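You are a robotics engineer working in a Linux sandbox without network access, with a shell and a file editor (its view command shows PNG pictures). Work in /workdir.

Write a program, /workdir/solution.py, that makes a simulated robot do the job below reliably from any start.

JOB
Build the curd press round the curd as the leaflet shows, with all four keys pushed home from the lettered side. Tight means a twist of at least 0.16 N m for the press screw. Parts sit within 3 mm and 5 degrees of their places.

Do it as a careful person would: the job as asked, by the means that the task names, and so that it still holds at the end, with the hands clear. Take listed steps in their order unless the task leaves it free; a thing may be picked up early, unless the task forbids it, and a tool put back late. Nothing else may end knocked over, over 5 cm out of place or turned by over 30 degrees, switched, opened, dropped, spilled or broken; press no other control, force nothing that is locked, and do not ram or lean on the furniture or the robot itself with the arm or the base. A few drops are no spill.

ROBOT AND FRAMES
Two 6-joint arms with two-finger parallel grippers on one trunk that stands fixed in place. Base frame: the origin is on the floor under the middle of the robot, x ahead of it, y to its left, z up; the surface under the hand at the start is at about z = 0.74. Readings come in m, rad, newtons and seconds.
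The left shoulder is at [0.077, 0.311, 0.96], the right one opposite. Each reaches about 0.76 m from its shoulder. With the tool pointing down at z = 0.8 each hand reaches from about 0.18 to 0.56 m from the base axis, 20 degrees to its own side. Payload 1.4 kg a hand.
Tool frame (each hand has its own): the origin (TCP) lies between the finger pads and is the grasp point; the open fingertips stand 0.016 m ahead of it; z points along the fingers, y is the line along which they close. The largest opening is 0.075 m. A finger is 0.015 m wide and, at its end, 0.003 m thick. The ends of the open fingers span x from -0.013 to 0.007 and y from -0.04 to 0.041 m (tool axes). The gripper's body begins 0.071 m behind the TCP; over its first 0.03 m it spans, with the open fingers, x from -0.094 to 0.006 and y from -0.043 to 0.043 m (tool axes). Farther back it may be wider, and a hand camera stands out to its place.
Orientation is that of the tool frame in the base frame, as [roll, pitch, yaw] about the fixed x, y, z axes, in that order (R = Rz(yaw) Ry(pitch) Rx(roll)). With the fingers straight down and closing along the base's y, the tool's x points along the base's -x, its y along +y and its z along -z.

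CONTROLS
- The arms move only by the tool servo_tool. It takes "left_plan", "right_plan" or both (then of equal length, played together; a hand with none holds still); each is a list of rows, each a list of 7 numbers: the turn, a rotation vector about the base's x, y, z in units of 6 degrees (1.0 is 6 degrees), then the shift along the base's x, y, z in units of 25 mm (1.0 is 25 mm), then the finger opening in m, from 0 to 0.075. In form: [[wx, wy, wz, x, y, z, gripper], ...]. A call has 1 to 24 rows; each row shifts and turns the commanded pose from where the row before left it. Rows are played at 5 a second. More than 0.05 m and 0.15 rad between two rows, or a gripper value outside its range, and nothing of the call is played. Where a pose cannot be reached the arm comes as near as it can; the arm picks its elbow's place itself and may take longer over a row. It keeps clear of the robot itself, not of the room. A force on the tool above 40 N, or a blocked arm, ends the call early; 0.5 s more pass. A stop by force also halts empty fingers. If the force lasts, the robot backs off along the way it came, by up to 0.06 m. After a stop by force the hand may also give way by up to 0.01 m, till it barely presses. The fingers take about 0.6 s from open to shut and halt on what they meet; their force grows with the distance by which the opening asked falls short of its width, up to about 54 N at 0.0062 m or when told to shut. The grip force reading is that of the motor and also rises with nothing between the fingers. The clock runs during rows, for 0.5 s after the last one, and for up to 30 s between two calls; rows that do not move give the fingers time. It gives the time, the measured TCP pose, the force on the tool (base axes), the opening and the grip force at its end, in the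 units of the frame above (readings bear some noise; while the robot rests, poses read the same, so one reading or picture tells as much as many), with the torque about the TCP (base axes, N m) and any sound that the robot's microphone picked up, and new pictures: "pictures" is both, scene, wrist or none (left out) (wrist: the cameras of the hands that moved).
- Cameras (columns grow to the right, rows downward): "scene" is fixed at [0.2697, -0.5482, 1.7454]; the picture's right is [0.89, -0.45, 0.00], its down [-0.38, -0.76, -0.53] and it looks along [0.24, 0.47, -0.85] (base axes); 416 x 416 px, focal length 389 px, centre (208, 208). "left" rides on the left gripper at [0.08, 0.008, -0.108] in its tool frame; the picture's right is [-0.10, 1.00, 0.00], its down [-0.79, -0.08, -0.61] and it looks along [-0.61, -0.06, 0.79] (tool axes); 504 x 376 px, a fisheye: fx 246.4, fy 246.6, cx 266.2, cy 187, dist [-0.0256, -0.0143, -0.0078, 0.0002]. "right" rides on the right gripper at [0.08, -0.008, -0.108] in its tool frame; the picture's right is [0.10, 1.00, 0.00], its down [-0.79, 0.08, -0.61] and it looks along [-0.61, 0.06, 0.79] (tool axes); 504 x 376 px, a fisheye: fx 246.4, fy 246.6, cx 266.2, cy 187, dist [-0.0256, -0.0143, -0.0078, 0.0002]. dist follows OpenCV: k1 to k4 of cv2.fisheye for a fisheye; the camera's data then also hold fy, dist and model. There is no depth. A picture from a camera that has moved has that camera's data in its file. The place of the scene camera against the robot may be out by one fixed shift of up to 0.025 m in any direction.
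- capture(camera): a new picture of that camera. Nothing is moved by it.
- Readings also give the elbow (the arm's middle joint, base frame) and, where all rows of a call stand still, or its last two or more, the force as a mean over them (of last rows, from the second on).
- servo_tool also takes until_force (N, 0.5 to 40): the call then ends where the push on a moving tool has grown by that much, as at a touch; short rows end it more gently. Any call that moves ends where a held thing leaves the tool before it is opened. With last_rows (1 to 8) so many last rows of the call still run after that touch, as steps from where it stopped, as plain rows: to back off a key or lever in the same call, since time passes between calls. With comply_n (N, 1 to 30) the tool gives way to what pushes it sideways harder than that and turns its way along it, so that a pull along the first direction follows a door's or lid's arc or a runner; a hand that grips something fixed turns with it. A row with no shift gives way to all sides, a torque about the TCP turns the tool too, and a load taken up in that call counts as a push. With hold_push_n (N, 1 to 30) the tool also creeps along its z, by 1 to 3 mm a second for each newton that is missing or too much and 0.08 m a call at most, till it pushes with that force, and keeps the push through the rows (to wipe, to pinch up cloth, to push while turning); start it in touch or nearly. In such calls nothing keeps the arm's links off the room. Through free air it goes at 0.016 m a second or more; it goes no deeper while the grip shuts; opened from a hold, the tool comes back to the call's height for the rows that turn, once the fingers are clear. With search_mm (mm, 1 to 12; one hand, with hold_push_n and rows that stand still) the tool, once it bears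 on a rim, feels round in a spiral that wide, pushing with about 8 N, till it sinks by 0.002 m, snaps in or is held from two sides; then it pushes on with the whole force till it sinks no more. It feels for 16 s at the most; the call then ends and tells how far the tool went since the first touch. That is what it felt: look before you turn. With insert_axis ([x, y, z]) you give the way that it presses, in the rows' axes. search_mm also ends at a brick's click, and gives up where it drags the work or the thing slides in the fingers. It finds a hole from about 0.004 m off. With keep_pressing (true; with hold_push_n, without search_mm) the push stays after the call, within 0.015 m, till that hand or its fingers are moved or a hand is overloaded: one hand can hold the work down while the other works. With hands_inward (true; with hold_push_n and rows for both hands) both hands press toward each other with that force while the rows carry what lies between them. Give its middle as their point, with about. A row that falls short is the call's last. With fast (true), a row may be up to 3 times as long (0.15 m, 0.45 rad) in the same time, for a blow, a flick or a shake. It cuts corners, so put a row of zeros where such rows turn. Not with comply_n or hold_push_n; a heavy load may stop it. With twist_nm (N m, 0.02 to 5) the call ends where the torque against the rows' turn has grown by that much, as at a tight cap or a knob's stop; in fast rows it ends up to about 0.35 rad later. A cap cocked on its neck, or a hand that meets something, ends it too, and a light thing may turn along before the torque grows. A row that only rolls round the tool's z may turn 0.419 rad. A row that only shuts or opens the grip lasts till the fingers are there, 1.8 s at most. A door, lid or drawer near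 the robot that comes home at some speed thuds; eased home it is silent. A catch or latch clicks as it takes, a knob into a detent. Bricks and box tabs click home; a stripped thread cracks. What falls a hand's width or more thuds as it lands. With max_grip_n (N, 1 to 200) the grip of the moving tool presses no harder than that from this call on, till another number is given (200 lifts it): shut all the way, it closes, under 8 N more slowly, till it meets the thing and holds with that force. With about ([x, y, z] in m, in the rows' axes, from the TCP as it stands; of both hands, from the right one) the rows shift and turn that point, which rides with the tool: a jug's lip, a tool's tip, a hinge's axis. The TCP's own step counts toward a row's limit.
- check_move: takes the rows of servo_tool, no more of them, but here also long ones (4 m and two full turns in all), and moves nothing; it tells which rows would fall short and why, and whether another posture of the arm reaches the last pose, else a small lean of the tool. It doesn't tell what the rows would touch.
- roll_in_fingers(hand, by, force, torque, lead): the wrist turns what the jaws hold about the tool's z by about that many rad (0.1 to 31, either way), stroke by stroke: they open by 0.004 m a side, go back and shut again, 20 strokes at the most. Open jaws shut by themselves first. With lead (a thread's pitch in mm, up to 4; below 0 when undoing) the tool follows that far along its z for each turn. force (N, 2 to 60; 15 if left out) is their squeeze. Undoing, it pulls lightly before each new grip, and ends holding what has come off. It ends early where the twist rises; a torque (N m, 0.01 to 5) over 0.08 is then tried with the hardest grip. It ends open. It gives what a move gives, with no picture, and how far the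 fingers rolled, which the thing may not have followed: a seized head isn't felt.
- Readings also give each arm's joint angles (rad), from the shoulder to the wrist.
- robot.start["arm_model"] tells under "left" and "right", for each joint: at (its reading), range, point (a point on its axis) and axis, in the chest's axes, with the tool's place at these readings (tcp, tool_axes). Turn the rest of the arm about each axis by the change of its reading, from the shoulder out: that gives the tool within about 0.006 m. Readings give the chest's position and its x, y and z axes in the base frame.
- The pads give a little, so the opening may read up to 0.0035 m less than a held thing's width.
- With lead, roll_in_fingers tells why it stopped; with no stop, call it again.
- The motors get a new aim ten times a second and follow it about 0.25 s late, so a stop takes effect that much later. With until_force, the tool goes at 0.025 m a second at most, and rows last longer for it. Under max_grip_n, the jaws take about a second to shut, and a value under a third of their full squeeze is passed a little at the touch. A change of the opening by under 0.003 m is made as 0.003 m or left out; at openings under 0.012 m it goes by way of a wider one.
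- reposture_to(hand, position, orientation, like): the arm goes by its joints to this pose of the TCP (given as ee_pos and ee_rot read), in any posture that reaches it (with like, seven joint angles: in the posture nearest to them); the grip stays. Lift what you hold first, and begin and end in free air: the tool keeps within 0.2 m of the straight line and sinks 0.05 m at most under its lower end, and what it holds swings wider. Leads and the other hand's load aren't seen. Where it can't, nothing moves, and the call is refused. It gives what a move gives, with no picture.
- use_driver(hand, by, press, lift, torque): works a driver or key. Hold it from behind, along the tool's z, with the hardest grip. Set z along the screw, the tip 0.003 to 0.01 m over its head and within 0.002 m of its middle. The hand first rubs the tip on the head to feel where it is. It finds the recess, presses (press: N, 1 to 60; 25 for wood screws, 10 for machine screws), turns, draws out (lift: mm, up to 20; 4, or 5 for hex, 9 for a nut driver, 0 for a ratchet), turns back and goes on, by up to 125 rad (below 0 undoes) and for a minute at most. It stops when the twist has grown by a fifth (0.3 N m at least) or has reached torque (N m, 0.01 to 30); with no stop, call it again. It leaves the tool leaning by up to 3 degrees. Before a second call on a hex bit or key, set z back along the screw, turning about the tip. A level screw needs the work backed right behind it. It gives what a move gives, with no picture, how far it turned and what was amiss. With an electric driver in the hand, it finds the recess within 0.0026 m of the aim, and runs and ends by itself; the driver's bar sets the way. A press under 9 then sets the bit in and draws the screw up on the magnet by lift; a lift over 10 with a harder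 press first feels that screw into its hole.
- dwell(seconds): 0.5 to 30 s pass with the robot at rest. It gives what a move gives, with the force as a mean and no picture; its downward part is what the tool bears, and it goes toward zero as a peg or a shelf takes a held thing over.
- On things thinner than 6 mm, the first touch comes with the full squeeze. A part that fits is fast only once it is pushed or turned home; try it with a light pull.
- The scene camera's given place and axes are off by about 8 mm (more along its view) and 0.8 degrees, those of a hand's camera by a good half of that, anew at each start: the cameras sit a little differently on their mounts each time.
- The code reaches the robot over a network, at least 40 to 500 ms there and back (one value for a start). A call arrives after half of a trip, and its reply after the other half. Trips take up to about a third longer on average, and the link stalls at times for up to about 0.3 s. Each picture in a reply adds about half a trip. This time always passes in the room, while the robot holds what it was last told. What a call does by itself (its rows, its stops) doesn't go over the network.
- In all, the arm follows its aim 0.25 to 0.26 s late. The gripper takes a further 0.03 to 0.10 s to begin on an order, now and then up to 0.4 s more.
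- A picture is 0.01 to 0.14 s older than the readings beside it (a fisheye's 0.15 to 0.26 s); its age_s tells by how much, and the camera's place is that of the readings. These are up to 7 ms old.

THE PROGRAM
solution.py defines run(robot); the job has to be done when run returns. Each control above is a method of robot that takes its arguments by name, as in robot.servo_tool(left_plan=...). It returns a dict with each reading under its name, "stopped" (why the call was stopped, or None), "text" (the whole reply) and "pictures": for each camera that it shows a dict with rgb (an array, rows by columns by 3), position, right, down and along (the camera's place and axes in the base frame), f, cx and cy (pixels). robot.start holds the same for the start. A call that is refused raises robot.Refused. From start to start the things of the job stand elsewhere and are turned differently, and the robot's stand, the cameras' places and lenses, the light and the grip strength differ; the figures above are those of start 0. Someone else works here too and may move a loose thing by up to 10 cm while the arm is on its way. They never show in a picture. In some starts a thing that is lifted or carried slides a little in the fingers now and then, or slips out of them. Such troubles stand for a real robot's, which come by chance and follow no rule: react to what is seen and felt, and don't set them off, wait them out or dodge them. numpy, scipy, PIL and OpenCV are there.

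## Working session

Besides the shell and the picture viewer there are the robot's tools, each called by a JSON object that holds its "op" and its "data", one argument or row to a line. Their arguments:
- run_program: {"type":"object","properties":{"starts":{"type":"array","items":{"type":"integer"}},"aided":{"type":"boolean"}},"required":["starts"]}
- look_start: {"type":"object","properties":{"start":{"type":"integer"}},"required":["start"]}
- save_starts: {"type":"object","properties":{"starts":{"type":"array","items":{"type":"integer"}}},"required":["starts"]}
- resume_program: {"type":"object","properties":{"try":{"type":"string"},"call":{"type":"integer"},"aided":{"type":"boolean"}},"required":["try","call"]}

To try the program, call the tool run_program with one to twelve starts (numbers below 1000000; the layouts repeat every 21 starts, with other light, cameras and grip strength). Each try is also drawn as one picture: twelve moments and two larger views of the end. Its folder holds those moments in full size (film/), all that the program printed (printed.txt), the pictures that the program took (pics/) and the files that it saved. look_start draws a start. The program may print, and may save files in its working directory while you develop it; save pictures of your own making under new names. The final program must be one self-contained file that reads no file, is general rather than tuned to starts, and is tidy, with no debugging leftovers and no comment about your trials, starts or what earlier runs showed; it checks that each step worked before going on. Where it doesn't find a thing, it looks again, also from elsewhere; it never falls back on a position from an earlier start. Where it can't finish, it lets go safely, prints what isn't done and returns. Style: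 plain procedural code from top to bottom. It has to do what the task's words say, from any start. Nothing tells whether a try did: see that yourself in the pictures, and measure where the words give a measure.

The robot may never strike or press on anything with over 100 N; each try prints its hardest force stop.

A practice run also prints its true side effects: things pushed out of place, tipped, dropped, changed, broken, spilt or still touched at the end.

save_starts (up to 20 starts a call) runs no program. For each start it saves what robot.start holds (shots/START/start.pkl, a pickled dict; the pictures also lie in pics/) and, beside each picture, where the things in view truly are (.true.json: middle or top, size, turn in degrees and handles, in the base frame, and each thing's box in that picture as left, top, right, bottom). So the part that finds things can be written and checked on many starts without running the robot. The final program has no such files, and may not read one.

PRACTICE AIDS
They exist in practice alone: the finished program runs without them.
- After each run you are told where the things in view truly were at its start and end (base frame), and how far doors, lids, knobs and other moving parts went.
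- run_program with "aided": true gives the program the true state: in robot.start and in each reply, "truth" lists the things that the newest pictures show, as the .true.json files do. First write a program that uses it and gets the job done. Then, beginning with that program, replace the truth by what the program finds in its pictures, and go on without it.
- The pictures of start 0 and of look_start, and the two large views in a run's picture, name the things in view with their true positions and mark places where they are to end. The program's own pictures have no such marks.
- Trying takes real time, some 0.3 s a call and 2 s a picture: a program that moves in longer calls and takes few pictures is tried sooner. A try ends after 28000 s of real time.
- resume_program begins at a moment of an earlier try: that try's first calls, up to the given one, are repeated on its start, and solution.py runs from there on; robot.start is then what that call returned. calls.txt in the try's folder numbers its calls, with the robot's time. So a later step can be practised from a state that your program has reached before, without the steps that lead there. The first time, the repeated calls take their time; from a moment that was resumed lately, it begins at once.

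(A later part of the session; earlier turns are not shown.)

```bash
cd /workdir && cat dev/hook.py && cat dev/fake.py
```

```text
# ================================================================ DEV HOOK
import os, sys, pickle, time, types, glob, traceback, json
np.set_printoptions(precision=2, suppress=True, linewidth=200)
_m = types.ModuleType('solmod'); _m.Node = Node; Node.__module__ = 'solmod'; sys.modules['solmod'] = _m
D = SimpleNamespace(calls=0, t=0.0, log=open('log.txt', 'w', buffering=1), step=0, skip=0, t0=time.time(), start=int(os.getcwd().split('start')[-1]), notes=[])
D.cfg = json.load(open('/workdir/dev/cfg.json'))
os.makedirs('v', exist_ok=True); TRIES = D.cfg.get('tries', 10)
_STATIC = {**{('kind', n): k for n, k in KINDS.items()}, **{('form', n): k.form for n, k in KINDS.items()}}
def say(*a): print_(f'{D.calls:4d} {D.t:6.1f}', *a, file=D.log)
print_ = print
def print(*a):
    say('PRINT', *a)
    if 'not finished' in str(a[0]): print_(f'[{D.calls}]', *a)
class _P(pickle.Pickler):
    def persistent_id(self, o):
        if o is job.robot or isinstance(o, SimpleNamespace) and hasattr(o, 'slopes'): return ('none', '')
        for k, v in _STATIC.items():
            if o is v: return k
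class _U(pickle.Unpickler):
    def persistent_load(self, k): return _STATIC.get(tuple(k))
def checkpoint(tag):
    say('CHECKPOINT', tag)
    with open(f'ck_{D.calls:04d}.pkl', 'wb') as f: _P(f).dump((D.t, D.calls, D.step, vars(job)))
class _R:
    def __init__(s, r): s.r = r; s.start = r.start; s.Refused = r.Refused
    def __getattr__(s, n):
        def f(**k):
            D.calls += 1
            if n == 'servo_tool' and D.armed is not None and D.armed.held is not None and D.armed.name + '_plan' in k and len(k[D.armed.name + '_plan']) >= 7:
                rows = k[D.armed.name + '_plan']; i = int(D.rng.integers(0, len(rows) - 4))
                for row in rows[i:i + 3]: row[6] = float(min(.075, D.armed.width + .014))
                say('FORCED DROP', D.armed.held.name, i, 'of', len(rows)); D.armed.held.dropped = True; D.armed = None
            r = getattr(s.r, n)(**k); D.t = r.get('time', D.t); D.last = r
            if r.get('stopped'): say('STOPPED', r['stopped'])
            for line in r.get('text', '').split('\n'):
                if 'sound' in line or 'heard' in line or 'short' in line or 'note' in line: say('TEXT', line)
            if n == 'capture': D.pic = r['pictures'][k['camera']]
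            return r
        return f
_begin, _survey, _install, _parts, _lettered, _follow, _track, _look, _bear, _put, _take, _plan, _find, _setf, _run, _sits, _poke, _isin, _tighten, _roll, _insert = (
    begin, survey, install, parts, find_lettered_side, follow, track, look, bear, put, take, plan_move, find, set_fingers, run, sits, poke, is_in, tighten, roll, insert)
_NAMES = {'base': 'press base', 'plate': 'drain plate', 'curd': 'curd block', 'side board': 'grooved board', 'follower': 'press follower', 'pad': 'thrust pad',
          'upright': 'press upright', 'beam': 'press beam', 'screw': 'press screw'}
D.truth = {}; D.thing = None; D.armed = None; D.rng = np.random.default_rng(D.start)
def _wanted(step):
    todo = D.cfg.get('steps', {}).get(str(D.start), D.cfg.get('default'))
    if todo is None or step == 1: return True
    if step > max(todo): raise Trouble('dev stop')
    return step in todo
def begin(robot):
    _begin(_R(robot)); job.memo = {}
    if robot.start['time'] > 0:
        best = None
        for f in sorted(glob.glob(f'/workdir/runs/{D.cfg["from"]}_start{D.start}/ck_*.pkl')):
            c = _U(open(f, 'rb')).load()
            e = abs(c[0] - robot.start['time']) / 5 + 20 * (np.abs(c[3]['arms'][0].read - job.arms[0].read).max() + np.abs(c[3]['arms'][1].read - job.arms[1].read).max())
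            if best is None or e < least: best, least, which = c, e, f
        say('resume from', which, least, robot.start['time'], best[0])
        r = job.robot; D.t, D.calls, D.skip, state = best
        vars(job).update(state); job.robot = r; take_readings(robot.start); say('RESUMED')
        vars(job).setdefault('berth', BERTH); vars(job).setdefault('in_the_way', None); vars(job).setdefault('tight', False)
        for t in job.things:
            for k, v in dict(awkward=False, origin=pose_of(t) if is_known(t) else None, confirmed=False, detours=0, misses=[], balks=0).items(): vars(t).setdefault(k, v)
            if t.seat: vars(t.seat).setdefault('drop', 0)
def survey():
    if not D.skip: _survey()
def parts(name):
    if name not in job.memo: job.memo[name] = _parts(name)
    return job.memo[name]
def find_lettered_side():
    _lettered(); say('LETTERED yaw', round(yaw_of(job.base.local) / DEG))
_keyh, _setbase, _recheck, _examine = keyhole_signs, set_base, recheck, examine
def keyhole_signs(view, base):
    r = _keyh(view, base); say('signs', np.round(r, 1).tolist()); return r
def set_base():
    return D.skip > 1 or _setbase()
_ORDER = {'base': 1, 'plate': 2, 'curd': 3, 'side board': 4, 'end board': 6, 'follower': 8, 'pad': 9, 'upright': 10, 'long key': 12, 'beam': 14, 'short key': 15, 'screw': 17}
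D.done = []
def install(thing, seats):
    if thing not in D.done:
        D.step = _ORDER[thing.name] + sum(t.name == thing.name for t in D.done); D.done.append(thing); thing.seats = seats
        if D.step < D.skip or not _wanted(D.step): return
    say('=====', D.step, thing.name); checkpoint('install'); t = D.t; D.thing = thing
    try: _install(thing, seats)
    except Trouble as e:
        if not getattr(thing, 'dropped', False) or thing.name != 'end board' or any(a.held for a in job.arms): raise
        say('GAVE UP', e); D.notes.append('GAVEUP')
    finally: D.notes.append(f'{thing.name[:2]}{D.t - t:.0f}')
def recheck(key):
    if key in job.built and (D.skip < 18 or job.tight):
        D.thing = key; say('===== recheck', key.name); _recheck(key); say('recheck', rel(key, moved_seat(key.seat, key.seat.way * key.seat.rest)))
def examine(arm, thing, seat):
    say('EXAMINE'); return _examine(arm, thing, seat)
def put(arm, seat):
    checkpoint('put'); D.seat = seat
    if D.step in D.cfg.get('drops', {}).get(str(D.start), D.cfg.get('drop', [])) and not getattr(arm.held, 'dropped', False): D.armed = arm
    try: _put(arm, seat)
    finally: D.armed = None
def poke(key):
    checkpoint('poke'); D.seat = moved_seat(key.seat, key.seat.way * key.seat.rest); _poke(key)
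def plan_move(thing, seats):
    P = _plan(thing, seats); T = pose_of(thing) @ P.grasp.tool[0]
    say('plan', thing.name, P.arm.name, round(P.mark, 2), 'direct' if P.seat in seats else 'staging', 'pt', carry(P.grasp.gripped[0], PAD_POINT * Z) / MM,
        'lean', round(np.arccos(-T[2, 2]) / DEG), 'skew', round(norm(gap(P.grasp.tool[0], P.grasp.gripped[0])[:3]) / DEG), 'seat', (seat_pose(P.seat)[:3, 3] / MM).round())
    return P
def follow(arm, path, pace=1.0):
    try: _follow(arm, path, pace)
    finally:
        e = gap(tool_at(arm, path[-1]), tool_at(arm, arm.q))
        say('move', arm.name[0], 'at', pose_of(arm)[:3, 3].round(3) * 1000, 'len', round(norm(gap(*tool_at(arm, path[[0, -1]]))[3:]) / MM), 'err', (e[3:] / MM).round(1), 'w', round(arm.width / MM, 1))
def set_fingers(arm, opening, **o):
    q = arm.q; _setf(arm, opening, **o); say('fingers', arm.name[0], round(opening / MM, 1), '->', round(arm.width / MM, 1), 'F', D.last[arm.name + '_gripper_force'], 'moved', (gap(tool_at(arm, q), pose_of(arm))[3:] / MM).round(1))
def rel(thing, seat):
    e = gap(seat_pose(seat) @ frame(seat.foot), pose_of(thing) @ frame(seat.foot)); R = pose_of(seat.on)[:3, :3].T
    return f'foot {(R @ e[3:] / MM).round(1)} rot {(R @ e[:3] / DEG).round(1)}'
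def bear(arm, point, *stages):
    thing = arm.held; _bear(arm, point, *stages); seat = getattr(D, 'seat', None)
    if seat is None: return
    toe = pose_of(seat.on)[:3, :3].T @ (carry(pose_of(thing), seat.toe) - carry(seat_pose(seat), seat.toe)) / MM
    say(' ', sys._getframe(1).f_code.co_name, len(stages), rel(thing, seat), f'toe {toe.round(1)}' * bool(np.allclose(point, seat.toe)), 'F', (pose_of(seat.on)[:3, :3].T @ (stages[-1][1] * np.ones(3))).round(1))
def sits(thing, seat):
    b = rel(thing, seat); D.ag = []; r = _sits(thing, seat); say('fits', r, b, np.round(D.ag, 2), '->', rel(thing, seat)); return r
_agree = agreement
def agreement(thing, T):
    r = _agree(thing, T); D.ag.append(r); return r
def is_in(thing, seat):
    r = _isin(thing, seat); say('is_in', r, rel(thing, seat)); return r
def track(view, thing):
    T = inv(pose_of(view.camera)) @ pose_of(thing); f = sighting(view, thing); r = _track(view, thing)
    view.pose = pose_of(view.camera); e = gap(view.pose @ T @ frame(middle_of(thing.form)), pose_of(thing) @ frame(middle_of(thing.form)))
    if thing is D.thing or thing is job.base or (f.length > 60 and (not r or norm(e[3:]) > 1.5 * MM)):
        D.seen.append(f'{thing.name[:6]}{"" if r else "!"} {f.score:.2f}/{f.length:.0f}/{f.strain:.0f} d{norm(e[3:]) / MM:.1f},{norm(e[:3]) / DEG:.1f}')
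    return r
def draw(view, name):
    view.pose = pose_of(view.camera); im = cv2.resize(view.rgb, None, fx=2, fy=2, interpolation=cv2.INTER_CUBIC)
    for t in known_things():
        p, _, _ = outline(view, t.form, pose_of(t), in_the_way(t, view))
        for u, v in ((pixels(view, carry(inv(view.pose) @ pose_of(t), p)) + .5) * 2).astype(int):
            im[v, u] = (255, 0, 255) if t.parent in job.arms else (0, 255, 255)
    cv2.imwrite(f'v/{D.calls:04d}{name}.jpg', im[:620, :, ::-1], [cv2.IMWRITE_JPEG_QUALITY, 92, cv2.IMWRITE_JPEG_SAMPLING_FACTOR, cv2.IMWRITE_JPEG_SAMPLING_FACTOR_444])
def _truth_line(thing):
    L = D.last.get('truth') or []
    for t in L:
        if t['name'] == 'press base': D.tbase = t
    if thing is None or not is_known(thing) or not hasattr(D, 'tbase') or not is_known(job.base): return ''
    B = pose_of(job.base); mid = carry(pose_of(thing), middle_of(thing.form))
    ts = [t for t in L if t['name'] == _NAMES.get(thing.name, thing.name)]
    if not ts: return 'T?'
    t = min(ts, key=lambda t: norm(np.array(t['centre']) - mid))
    if thing is job.base or norm(mid - B[:3, 3]) > 0.22 or (thing.parent is None and thing.name != 'curd'): return f'T d{((np.array(t["centre"]) - mid) / MM).round()} tilt {t["tilt"]} yaw {t["yaw"]}'
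    true = (B[:3, :3].T @ (np.array(t['centre']) - D.tbase['centre'])) / MM - [0, 0, 22.5]
    return f'T {true.round(1)} est {(carry(inv(B), mid) / MM).round(1)} tilt {t["tilt"]} yaw {t["yaw"] - D.tbase["yaw"]}'
def look(arm, *things):
    D.seen = []
    if D.cfg.get('states'):
        with open(f'v/{D.calls + 1:04d}.pkl', 'wb') as f: _P(f).dump((D.t, D.calls, D.step, vars(job)))
    r = _look(arm, *things); say('look', arm.name[0], ' | '.join(D.seen), _truth_line(D.thing) if 'truth' in D.last else ''); draw(arm.view, arm.name[0])
    c = [t for t in job.things if t.name == 'curd' and t.parent is job.base]
    if c and 'truth' in D.last and 3 <= D.step < 9: say('   CURD', D.step, _truth_line(c[0]))
    if arm.held is not None: say('   in hand', (arm.held.local[:3, 3] / MM).round(1), (turn_of(arm.held.local[:3, :3] @ D.__dict__.get('R0', np.eye(3)).T) / DEG).round(1))
    return r
def take(arm, thing, grasp):
    D.R0 = inv(grasp.gripped[0])[:3, :3]; _take(arm, thing, grasp)
def find(thing, views, region, least=0.37, count=6):
    r = _find(thing, views, region, least, count); say('find', thing.name, r, round(thing.mark, 2), r and (carry(pose_of(thing), middle_of(thing.form)) / MM).round()); return r
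def run(robot):
    try: _run(robot)
    except Exception:
        say(traceback.format_exc()); print_(traceback.format_exc()[-600:])
    print_(' '.join(D.notes), f'calls {D.calls} t {D.t:.0f} real {time.time() - D.t0:.0f}')
TIGHT = D.cfg.get('tight', TIGHT); STROKES = D.cfg.get('strokes', STROKES)
def tighten(screw, spare):
    if D.step == 18 and D.cfg.get('tight'): return True
    D.step = 18; _wanted(D.step); say('=====', D.step, 'tighten'); checkpoint('tighten'); D.thing = screw; return _tighten(screw, spare)
def roll(arm, screw, R, end):
    a = roll_of(arm, R); _roll(arm, screw, R, end); L = D.last
    say('roll', round(a / DEG), round(end / DEG), round(roll_of(arm, R) / DEG, 1), 'w', round(arm.width / MM, 1), 'g', L[arm.name + '_gripper_force'], 'ft', L[arm.name + '_ft_torque'], L[arm.name + '_contact_force'], 'h', round(over_pad(screw) / MM, 1))
    D.n = getattr(D, 'n', 0) + (arm.twist > 0.13)
    if D.cfg.get('tight') and D.n > 40: raise Trouble('dev stop')
    if D.cfg.get('tight') and arm.twist > 0.13 and end > a: look(other_arm(arm), job.base); say('   truth', [(t['name'][-5:], t['centre'], t['yaw']) for t in D.last.get('truth', []) if t['name'] in ('press base', 'press screw', 'thrust pad', 'press follower', 'press beam')])
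# kinematic stand-in for the robot: checks planning and control flow, no pictures
exec(open('/workdir/dev/study.py').read().split('H2=')[0])
class Fake:
    class Refused(Exception): pass
    def __init__(s,start):
        s.start=start;s.T={h:read_pose(start,h) for h in HANDS};s.w={h:.075 for h in HANDS};s.screw=None;s.t=0;s.calls=0;s.pics=0
    def servo_tool(s,left_plan=None,right_plan=None,**o):
        for h,p in zip(HANDS,(left_plan,right_plan)):
            for r in p or []:
                six=np.array(r[:6])*ROW_UNITS;assert norm(six[:3])<.15 and norm(six[3:])<.05
                s.T[h]=nudged(s.T[h],six);s.w[h]=r[6] if r[6]>0 else s.width;s.t+=.2
        s.t+=.8;s.calls+=1;r={'stopped':None,'text':''}
        for h in HANDS:
            r[h+'_ee_pos']=s.T[h][:3,3];r[h+'_ee_rot']=Rotation.from_matrix(s.T[h][:3,:3]).as_euler('xyz');r[h+'_gripper_width']=s.w[h]
            r[h+'_contact_force']=r[h+'_ft_torque']=[0,0,.6*(s.screw is not None and over_pad(s.screw)<0)];r[h+'_joint angles']=None
        return r
JOINT_FLEX=JOINT_FLEX*0;JOINT_BACKLASH=JOINT_BACKLASH*0;JOINT_STICKING=JOINT_STICKING*1e-3;JOINT_STIFFNESS=JOINT_STIFFNESS*1e4
LOG=[]
def look(arm,*things):
    job.robot.pics+=1;return [t for t in things if is_known(t)]
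def observe(v,t): pass
def keyhole_signs(v,b): return [(-1,1,5)]
_take=take
def take(arm,thing,grasp):
    job.robot.width=grasp.width[0]
    if STRESS and thing.name in LOOSE and not hasattr(thing,'moved') and RNG.random()<.6:
        thing.moved=True
        for _ in range(200):
            d=RNG.uniform(.03,.1)*rz(RNG.uniform(0,7))@X;T=pose_of(thing);c=carry(T,middle_of(thing.form))
            U=settled(thing,shifted(pivot(c,Z*RNG.normal(0,.3))@T,d))[0];p=carry(U,thing.form.points[::3])
            if clearance(p+2*MM*Z,0,obstacles(thing,*job.trays),floor=0)>4*MM and .27<(c+d)[0]<.6 and p[:,0].min()>.22 and abs((c+d)[1])<.52 and np.ptp(ground(p))==0:
                lay(thing,U);thing.seat=None;LOG.append('mv');raise Trouble('m')
    _take(arm,thing,grasp)
    if STRESS:
        p=PAD_POINT*Z;k=.3 if thing.name in('base','beam') else 1
        thing.local=shifted(pivot(p,RNG.normal(0,[.5,3,.5])*DEG*k)@thing.local,RNG.normal(0,[1.2,.2,1.2])*MM)
STRESS=int(os.environ.get('STRESS',0));LOOSE=('curd','plate','follower','pad','beam','screw')
def seek(thing): thing.lost=False;return True
def agreement(thing,T): return 1.0
_tighten=tighten
def tighten(screw,spare):
    job.robot.screw=screw;return bool(os.environ.get("ONLY")) or _tighten(screw,spare)
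_plan=plan_move
def plan_move(thing,seats):
    t0=time.time();P=_plan(thing,seats)
    if thing.parent not in job.arms: LOG.append(f"{thing.name[:2]}{P.arm.name[0].upper()}{abs(P.mark):.1f}"+('' if P.seat in seats else '>'))
    return P
_poke=poke
def poke(key):
    job.robot.width=0;_poke(key);LOG.append('poke')
_bv=best_view
def best_view(arm,points,slant,screens=(),nearest=0):
    c,T=_bv(arm,points,slant,screens,nearest)
    if T is None: LOG.append('noview')
    if len(screens) and c>5: LOG.append(f'w{c:.1f}')
    return c,T
_install=install
def install(thing,seats):
    only=os.environ.get('ONLY')
    if only and thing.name not in only.split(','):
        attach(thing,seats[0].on,seats[0].local,np.zeros((6,6)));thing.seat=seats[0];thing.seats=seats;job.built+=[thing]*(thing is not job.base);return
    try: _install(thing,seats)
    except Trouble:
        dump(f'/workdir/tmp/fail_{STRESS}_{CUR}_{thing.name[:3]}.pkl',thing,seats);LOG.append('FAIL');attach(thing,seats[0].on,seats[0].local,np.zeros((6,6)));thing.seat=seats[0]
        for a in job.arms: a.held=None
def print(*a,**k):
    if str(a[0]).startswith('Trying'):
        m='['+a[0][14:]+']'
        if m not in LOG[-3:] and m!='[m]': LOG.append(m)
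    else: __builtins__.print(*a,**k)
def dump(p,thing,seats):
    import pickle
    pickle.dump(([(t.name,pose_of(t)) for t in known_things()],known_things().index(thing),[a.errors for a in job.arms],getattr(thing,'origin',None)),open(p,'wb'))
def setup(s,flip=False):
    by=world(s);R=Fake(survey(s)[0]);job.robot=R;job.base=by['base'][0];job.trays.sort(key=lambda t:t.name)
    if flip: job.base.local=job.base.local@frame(R=rz(np.pi))
    for a in job.arms: a.q_seen,a.command,a.opening,a.slack=a.q,a.q,WIDE,np.zeros(6)
    job.berth,job.in_the_way,job.tight=BERTH,None,False
    m=np.mean([t.local[:2,3] for t in job.trays],0);job.top=np.array([[m[0]-.195,m[1]-.6],[.8,m[1]+.6]])
    for a in job.arms: a.hoped=np.inf
    if 'pad' not in by: t=add_thing('pad',1);t.lost=False;t.local=frame([.4,.25,.75])
    ex=pk(f'/workdir/dev/extra{s}.pkl');ref=job.trays[1].local
    if 'screw' not in by: t=add_thing('screw',-1);t.lost=False;t.local=ref@ex['screw']
    t=add_thing('holder',-1);t.lost=False;t.local=ref@frame(np.array([-87.4,-98.8,0])*MM)
    for t in parts('pad'): lay(t,t.local)
    for a in job.arms if STRESS else (): a.errors[:6]=RNG.normal(0,1.3*DEG,6)
    return R
if __name__=='__main__':
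    for s in map(int,sys.argv[1:]):
        CUR=s;RNG=np.random.default_rng(s+1000*STRESS);t0=time.time();LOG.clear();R=setup(s%100,s>=100)
        try: build()
        except Trouble as e: LOG.append('FAIL '+str(e))
        print(s,(pose_of(job.base)[:2,3]/MM).round(),round(job.top[0,0]/MM),' '.join(LOG),f'| {R.t:.0f}s {R.calls}c {R.pics}p cpu{time.time()-t0:.0f}',flush=True)
```

```bash
cd /workdir && cat src/a_geom.py src/b_shapes.py src/c_parts.py
```

```text
"""Builds the curd press of the leaflet round the curd.

Every part is found by fitting its edges in the pictures of the hand cameras. One Kalman filter holds
the poses of the parts and the errors of the arms, so that each part is put in its place relative to
what it has to fit into. Poses are 4 x 4 matrices, in m and rad.
"""
import itertools
from types import SimpleNamespace

import cv2
import numpy as np
from scipy.optimize import linprog
from scipy.spatial.transform import Rotation

cv2.setNumThreads(1)

MM = 0.001
DEG = np.pi / 180
TABLE = 0.74
TRAY = 0.75
WIDE = 0.075
HANDS = ("left", "right")
SIDE = {"left": 1, "right": -1}
BOTH = (-1, 1)
X, Y, Z = np.eye(3)
DOWN = np.diag([-1.0, 1.0, -1.0])

job = SimpleNamespace()


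class Trouble(Exception):
    """A step that did not work."""


# A fit or a plan that breaks down numerically counts as such a step, too.
SETBACKS = (Trouble, ValueError, np.linalg.LinAlgError)


# ---------------------------------------------------------------- poses (one, or arrays of them)

def round_axis(axis, angle):
    R = np.zeros(np.shape(angle) + (3, 3))
    i, j = (axis + 1) % 3, (axis + 2) % 3
    R[..., axis, axis] = 1
    R[..., i, i] = R[..., j, j] = np.cos(angle)
    R[..., j, i] = np.sin(angle)
    R[..., i, j] = -R[..., j, i]
    return R


def rx(angle):
    return round_axis(0, angle)


def ry(angle):
    return round_axis(1, angle)


def rz(angle):
    return round_axis(2, angle)


def turn(vector):
    return Rotation.from_rotvec(vector).as_matrix()


def turn_of(R):
    return Rotation.from_matrix(R).as_rotvec()


def frame(p=(0, 0, 0), R=np.eye(3)):
    T = np.zeros(np.broadcast_shapes(np.shape(p)[:-1], np.shape(R)[:-2]) + (4, 4))
    T[..., :3, :3], T[..., :3, 3], T[..., 3, 3] = R, p, 1
    return T


def inv(T):
    R = np.swapaxes(T[..., :3, :3], -1, -2)
    return frame(-(R @ T[..., :3, 3:])[..., 0], R)


def carry(T, points):
    points = np.asarray(points, float)
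    return points @ np.swapaxes(T[..., :3, :3], -1, -2) + (T[..., :3, 3] if points.ndim == 1 else T[..., None, :3, 3])


def shifted(T, by):
    return frame(T[..., :3, 3] + by, T[..., :3, :3])


def nudged(T, six):
    """T turned about its own origin by the first three of six and shifted by the rest, in the outer axes."""
    return frame(T[..., :3, 3] + six[..., 3:], turn(six[..., :3]) @ T[..., :3, :3])


def gap(A, B):
    """The nudge that takes A to B."""
    return np.concatenate([turn_of(B[..., :3, :3] @ np.swapaxes(A[..., :3, :3], -1, -2)), B[..., :3, 3] - A[..., :3, 3]], -1)


def between(A, B, count):
    return nudged(A, np.linspace(0, 1, count)[:, None] * gap(A, B))


def pivot(point, vector):
    """The motion that turns by a rotation vector about a point."""
    return frame(point, turn(vector)) @ frame(-np.asarray(point, float))


def yaw_of(T):
    return np.arctan2(T[1, 0], T[0, 0])


def wrap(angle, period=2 * np.pi):
    return (angle + period / 2) % period - period / 2


def norm(v):
    return np.linalg.norm(v, axis=-1)


def unit(v):
    return v / (norm(v)[..., None] + 1e-12)


def aim(yaw, lean=0.0, roll=0.0):
    """Tool orientation, from degrees: fingers down, leaning by lean toward the direction yaw, then rolled."""
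    return rz(yaw * DEG) @ ry(-lean * DEG) @ rz(roll * DEG) @ DOWN


# ---------------------------------------------------------------- the arms' kinematics

JOINT_LOW = np.array([-2.58, -1.53, 0.24, -1.536, 0.035, -2.059])
JOINT_HIGH = np.array([3.01, 2.05, 3.05, 1.536, 3.107, 2.059])
JOINT_FLEX = np.array([0.13, 0.13, 0.13, 0.067, 0.067, 0.067])
JOINT_STIFFNESS = np.array([80, 80, 80, 10, 10, 10]) / (1 + JOINT_FLEX)
JOINT_BACKLASH = np.array([1.6, 0, 0, 0, 0.5, 0]) * 1e-3
JOINT_STICKING = np.array([4.2, 6.0, 1.8, 2.1, 4.9, 3.0]) * 1e-3
UPPER_ARM = np.array([0, 0, 0.264])
FOREARM = np.array([0.245, 0, 0.06])
WRIST = 0.074
WRIST_TO_TCP = np.array([0.044, 0, 0.1663])


def chain(side, q):
    """The joints' axes and points on them, and the tool's pose, all from the shoulder."""
    R = rz(-side * q[..., 0])
    p = 0.02 * R[..., 0]
    axes, points = [-side * R[..., 2]], [0 * p]
    for angle, link in ((q[..., 1], UPPER_ARM), (q[..., 2] - np.pi / 2, FOREARM), (q[..., 3] - np.pi / 2, -WRIST * Z)):
        axes.append(R[..., 1])
        points.append(p)
        R = R @ ry(angle)
        p = p + R @ link
    axes.append(side * R[..., 0])
    R = R @ rx(side * (q[..., 4] - np.pi / 2))
    axes.append(side * R[..., 2])
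    R = R @ rz(side * q[..., 5]) @ DOWN
    return np.stack(axes, -2), np.stack(points + [p, p], -2), frame(p + R @ WRIST_TO_TCP, R)


def joints_for(side, T):
    """Joint angles for a tool pose given from the shoulder; NaN where the arm is too short."""
    w = T[..., :3, 3] - T[..., :3, :3] @ WRIST_TO_TCP
    heading = np.arctan2(w[..., 1], w[..., 0])
    M = rz(-heading) @ T[..., :3, :3] @ DOWN
    pitch = np.arctan2(M[..., 0, 2], M[..., 2, 2])
    x, z = np.hypot(w[..., 0], w[..., 1]) - 0.02 + WRIST * np.sin(pitch), w[..., 2] + WRIST * np.cos(pitch)
    a, b = norm(UPPER_ARM), norm(FOREARM)
    cosine = (x * x + z * z - a * a - b * b) / (2 * a * b)
    bend = np.arccos(np.where(np.abs(cosine) < 1, cosine, np.nan))
    lift = np.arctan2(x, z) - np.arctan2(b * np.sin(bend), a + b * cosine)
    elbow = bend + np.arctan2(FOREARM[2], FOREARM[0])
    return np.stack([-side * heading, lift, elbow, pitch - lift - elbow + np.pi,
                     np.pi / 2 - side * np.arcsin(np.clip(M[..., 1, 2], -1, 1)), side * np.arctan2(M[..., 1, 0], M[..., 1, 1])], -1)


def leeway(q):
    """How far the nearest joint is from its limit, or the arm from being stretched; below 0 out of reach."""
    free = np.minimum(np.minimum(q - JOINT_LOW, JOINT_HIGH - q).min(-1), 0.5 * (q[..., 2] - 0.4))
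    return np.nan_to_num(np.minimum(free, 1.25 - np.abs(q[..., 4] - np.pi / 2)), nan=-1.0)


def nominal_mount(side):
    along = unit(np.array([-0.61, -0.061 * side, 0.79]))
    right = np.array([-0.1 * side, 1, 0])
    right = unit(right - along * (right @ along))
    return frame([0.08, 0.008 * side, -0.108], np.column_stack([right, np.cross(along, right), along]))


# ---------------------------------------------------------------- shapes of the parts (sizes in mm)

def block(length, width, bottom, top, x=0.0, y=0.0):
    return np.array([[x - length / 2, y - width / 2, bottom], [x + length / 2, y + width / 2, top]]) * MM


def merged_boxes(full, grid):
    """Few boxes that together cover the filled cells of a grid."""
    left, boxes = full.copy(), []
    while left.any():
        low = np.argwhere(left)[0]
        high = low + 1
        for axis in range(3):
            while high[axis] < full.shape[axis]:
                high[axis] += 1
                if not full[tuple(map(slice, low, high))].all():
                    high[axis] -= 1
                    break
        left[tuple(map(slice, low, high))] = False
        boxes.append([[grid[a][low[a]] for a in range(3)], [grid[a][high[a]] for a in range(3)]])
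    return np.array(boxes)


def shape(blocks, holes=(), rounds=(), lines=(), skip=(), step=2.0, fillet=0.0):
    """Edge points and solid boxes of a part made of blocks less holes, plus upright cylinders.

    rounds are (x, y, radius, bottom, top); one with bottom == top is only a circle. lines are further
    edges, and no edges are kept inside the blocks of skip. The outer edges are rounded by fillet.
    """
    points, tangents, weights, boxes = [], [], [], []

    def add_line(a, b, weight):
        n = max(1, round(norm(b - a) / (step * MM)))
        points.extend(a + (b - a) * (np.arange(n)[:, None] + 0.5) / n)
        tangents.extend([(b - a) / n] * n)
        weights.extend([weight] * n)

    if len(blocks):
        grid = [np.unique(np.round([b[:, a] for b in (*blocks, *holes)], 6)) for a in range(3)]
        middles = np.stack(np.meshgrid(*[(g[1:] + g[:-1]) / 2 for g in grid], indexing="ij"), -1)
        full = inside(middles, blocks) & ~inside(middles, holes)
        boxes = list(merged_boxes(full, grid))
        for axis in range(3):
            order = [axis, (axis + 1) % 3, (axis + 2) % 3]
            cells = np.pad(full.transpose(order), ((0, 0), (1, 1), (1, 1))).astype(int)
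            around = cells[:, 1:, 1:] + cells[:, :-1, 1:] + cells[:, 1:, :-1] + cells[:, :-1, :-1]
            for count, weight in ((1, 1.0), (3, 0.3)):
                change = np.diff(np.pad(around == count, ((1, 1), (0, 0), (0, 0))).astype(int), axis=0)
                starts, ends = (np.argwhere(change.transpose(1, 2, 0) == c) for c in (1, -1))
                for (j, k, first), (_, _, last) in zip(starts, ends):
                    a, b = np.zeros((2, 3))
                    a[order] = grid[axis][first], grid[order[1]][j], grid[order[2]][k]
                    b[order] = grid[axis][last], grid[order[1]][j], grid[order[2]][k]
                    add_line(a, b, weight)
    for a, b in lines:
        add_line(np.array(a) * MM, np.array(b) * MM, 1.0)
    diagonals = np.array(list(itertools.product(BOTH, repeat=3)))
    filled = inside(np.reshape(points, (-1, 1, 3)) + 0.02 * MM * diagonals, boxes)
    outward, tubes = list(-(filled @ diagonals) / 2 * (filled.sum(1) == 2)[:, None]), []
    for x, y, radius, bottom, top in rounds:
        n = max(16, round(2 * np.pi * radius / step))
        ring = np.column_stack([np.cos(np.arange(n) * 2 * np.pi / n), np.sin(np.arange(n) * 2 * np.pi / n), np.zeros(n)])
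        for z, (weight, face) in {bottom: (0.5, -Z), top: (1.0, Z)}.items():
            outward.extend(ring + face)
            points.extend((ring * radius + [x, y, z]) * MM)
            tangents.extend(np.cross(Z, ring) * radius * MM * 2 * np.pi / n)
            weights.extend([weight] * n)
        if top > bottom:
            tubes.append(np.array([x, y, radius, bottom, top]) * MM)
            boxes += [block(2 * radius * np.cos(a), 2 * radius * np.sin(a), bottom, top, x, y) for a in np.array([15, 45, 75]) * DEG]
    points, boxes = np.array(points), np.array(boxes)
    keep = ~inside(points, skip)
    return SimpleNamespace(points=points[keep], tangents=np.array(tangents)[keep], weights=np.array(weights)[keep],
                           boxes=boxes, tubes=tubes, low=boxes[:, 0].min(0), high=boxes[:, 1].max(0),
                           skin=skin_of(boxes, 2.5 * step * MM), bevels=np.array(outward)[keep] * fillet * MM)


def corners_of(boxes):
    return np.array([list(itertools.product(*box.T)) for box in boxes])


def thinned(points, count):
    return points[::max(1, len(points) // count)]


def middle_of(form):
    return (form.low + form.high) / 2


def laden(form, loads):
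    """A shape together with others that stand square on it."""
    parts = [(form, np.eye(4))] + loads
    return SimpleNamespace(**{
        **vars(form), "points": np.vstack([carry(T, part.points) for part, T in parts]),
        "tangents": np.vstack([part.tangents @ T[:3, :3].T for part, T in parts]), "weights": np.concatenate([part.weights for part, _ in parts]),
        "bevels": np.vstack([part.bevels @ T[:3, :3].T for part, T in parts]), "boxes": np.sort(np.concatenate([carry(T, part.boxes) for part, T in parts]), 1)})


def skin_of(boxes, step):
    """Points spread over the outer faces of boxes."""
    points = []
    for (low, high), axis, end in itertools.product(boxes, range(3), range(2)):
        ticks = [a + (b - a) * (np.arange(n) + 0.5) / n for a, b, n in zip(low, high, np.ceil((high - low) / step).astype(int))]
        ticks[axis] = [high[axis] + 0.05 * MM if end else low[axis] - 0.05 * MM]
        points.extend(itertools.product(*ticks))
    points = np.array(points)
    return points[~inside(points, boxes)]


def inside(points, boxes):
    result = np.zeros(points.shape[:-1], bool)
    for low, high in boxes:
        result |= ((points >= low - 1e-7) & (points <= high + 1e-7)).all(-1)
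    return result


def key_shape(shank):
    """A key along y, from the shoulder of its head; the tip is tapered."""
    taper = [((4 * a, shank - 5, 4 * b), (2.2 * a, shank, 2.2 * b)) for a in BOTH for b in BOTH]
    return shape([block(16, 22, -8, 8, y=-11), block(8, shank - 5, -4, 4, y=(shank - 5) / 2), block(4.4, 5, -2.2, 2.2, y=shank - 2.5)],
                 lines=taper, skip=[block(9, 4.9, -5, 5, y=shank - 5 + 2.45)], fillet=1)


def curd_shape(width):
    corners = [block(9, 9, z - 4.5, z + 4.5, 42 * a, width / 2 * b) for a in BOTH for b in BOTH for z in (0, 40)]
    return shape([block(84, width, 0, 40)], skip=corners, fillet=4)


def square(size, z):
    return [((a * size / 2, b * size / 2, z), (-b * size / 2, a * size / 2, z)) for a in BOTH for b in BOTH]


BASE = shape([block(270, 130, -40, 0)],
             [block(26.6, 26.6, -32, 1, x=100 * s) for s in BOTH] + [block(140.6, 14.4, -12, 1, y=37.4 * s) for s in BOTH]
             + [block(89, 58, -3, 1)] + [block(9, 110, -23.2, -14.2, x=100 * s, y=-20) for s in BOTH], step=4)
PLATE = shape([block(88, 57, 0, 11)], [block(3, 70, 8, 12, x=12.1 * (i - 2.5)) for i in range(6)])
PLATE.weights[(np.abs(PLATE.points[:, :2]) < np.array([43, 28]) * MM).all(1)] *= 0.3
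CURD = curd_shape(54)
SIDE_BOARD = shape([block(140, 14, 0, 74)], [block(10.8, 10, -1, 75, x=50 * s, y=7) for s in BOTH])
END_BOARD = shape([block(9.8, 70, 0, 62)], fillet=1.5)
FOLLOWER = shape([block(88, 59, 0, 10)], rounds=[(0, 0, 16, 10, 31), (0, 0, 9.3, 31, 31)])
PAD = shape([], rounds=[(0, 0, 9, 0, 19)], fillet=1.6)
UPRIGHT = shape([block(26, 26, 0, 132.5), block(18, 18, 132.5, 174), block(12, 12, 174, 178)],
                [block(9, 40, z - 4.5, z + 4.5) for z in (13, 159.5)], skip=[block(20, 20, 173.9, 177.9)])
LONG_KEY = key_shape(88)
SHORT_KEY = key_shape(42)
BEAM = shape([block(250, 40, 0, 22)], [block(19, 19, -1, 23, x=100 * s) for s in BOTH], [(0, 0, 7.9, 22, 22)], square(22, 22), step=3)
SCREW = shape([block(56, 13.4, 46, 64)], rounds=[(0, 0, 7.1, 0, 37.5), (0, 0, 12, 37.5, 46)], fillet=2)
HOLDER = shape([], rounds=[(0, 0, 14, 0, 20), (0, 0, 7.8, 20, 20)])
TRAYS = {"left": shape([block(276.6, 291.3, -10, 0)], step=5), "right": shape([block(283, 288.6, -10, 0)], step=5)}
CLEATS = {"left": [block(26, 32, 0, 12, x, y) for x in (56.3, 111.3) for y in (65, -90.5)],
          "right": [block(6, 22, 0, 4, x, y) for x, y in ((-32, 114.6), (-32, 64.6), (-76, 14.6), (-76, -35.4))]}

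FLAT = np.eye(3)
ON_SIDE = rx(90 * DEG)
ALONG_X = rz(-90 * DEG)


def kind(form, colour, *rests):
    """rests: the ways a part may lie, each as its orientation, the heights of its outlines in mm and its period in degrees."""
    return SimpleNamespace(form=form, colour=colour, rests=rests)


KINDS = {
    "left tray": kind(TRAYS["left"], "pale", (rz(-30 * DEG), [5], 60)),
    "right tray": kind(TRAYS["right"], "pale", (rz(-30 * DEG), [5], 60)),
    "base": kind(BASE, "oak", (FLAT, [40], 180)),
    "beam": kind(BEAM, "walnut", (FLAT, [21], 180)),
    "long key": kind(LONG_KEY, "red", (FLAT, [11], 360)),
    "short key": kind(SHORT_KEY, "blue", (FLAT, [11], 360)),
    "curd": kind(CURD, "white", (FLAT, [39], 180)),
    "plate": kind(PLATE, "walnut", (FLAT, [7.9], 180)),
    "side board": kind(SIDE_BOARD, "oak", (FLAT, [73], 360)),
    "end board": kind(END_BOARD, "walnut", (FLAT, [61], 180), (ry(90 * DEG), [9], 180)),
    "upright": kind(UPRIGHT, "oak", (ON_SIDE @ rz(90 * DEG), [21], 360)),
    "follower": kind(FOLLOWER, "oak", (FLAT, [9, 30], 180)),
    "holder": kind(HOLDER, "oak", (FLAT, [19], 1)),
    "screw": kind(SCREW, "black", (ON_SIDE, [11], 360), (FLAT, [62], 180)),
    "pad": kind(PAD, "brass", (FLAT, [18], 1), (ON_SIDE, [9], 180))}

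# The racks and rests of the trays: what each is made for, where (mm) and how turned.
RACKS = {
    "left": [(name, (x, y, 0), R) for name, y, R in (("side board", 65, ALONG_X), ("end board", -90.5, FLAT)) for x in (56.3, 111.3)],
    "right": [("long key", (-108, y, 8), ALONG_X) for y in (114.6, 64.6)] + [("short key", (-108, y, 8), ALONG_X) for y in (14.6, -35.4)]
    + [("upright", (x, 124.4, 13), ON_SIDE @ rz(90 * DEG)) for x in (0, 52)] + [("holder", (-87.4, -98.8, 0), FLAT)]}
```

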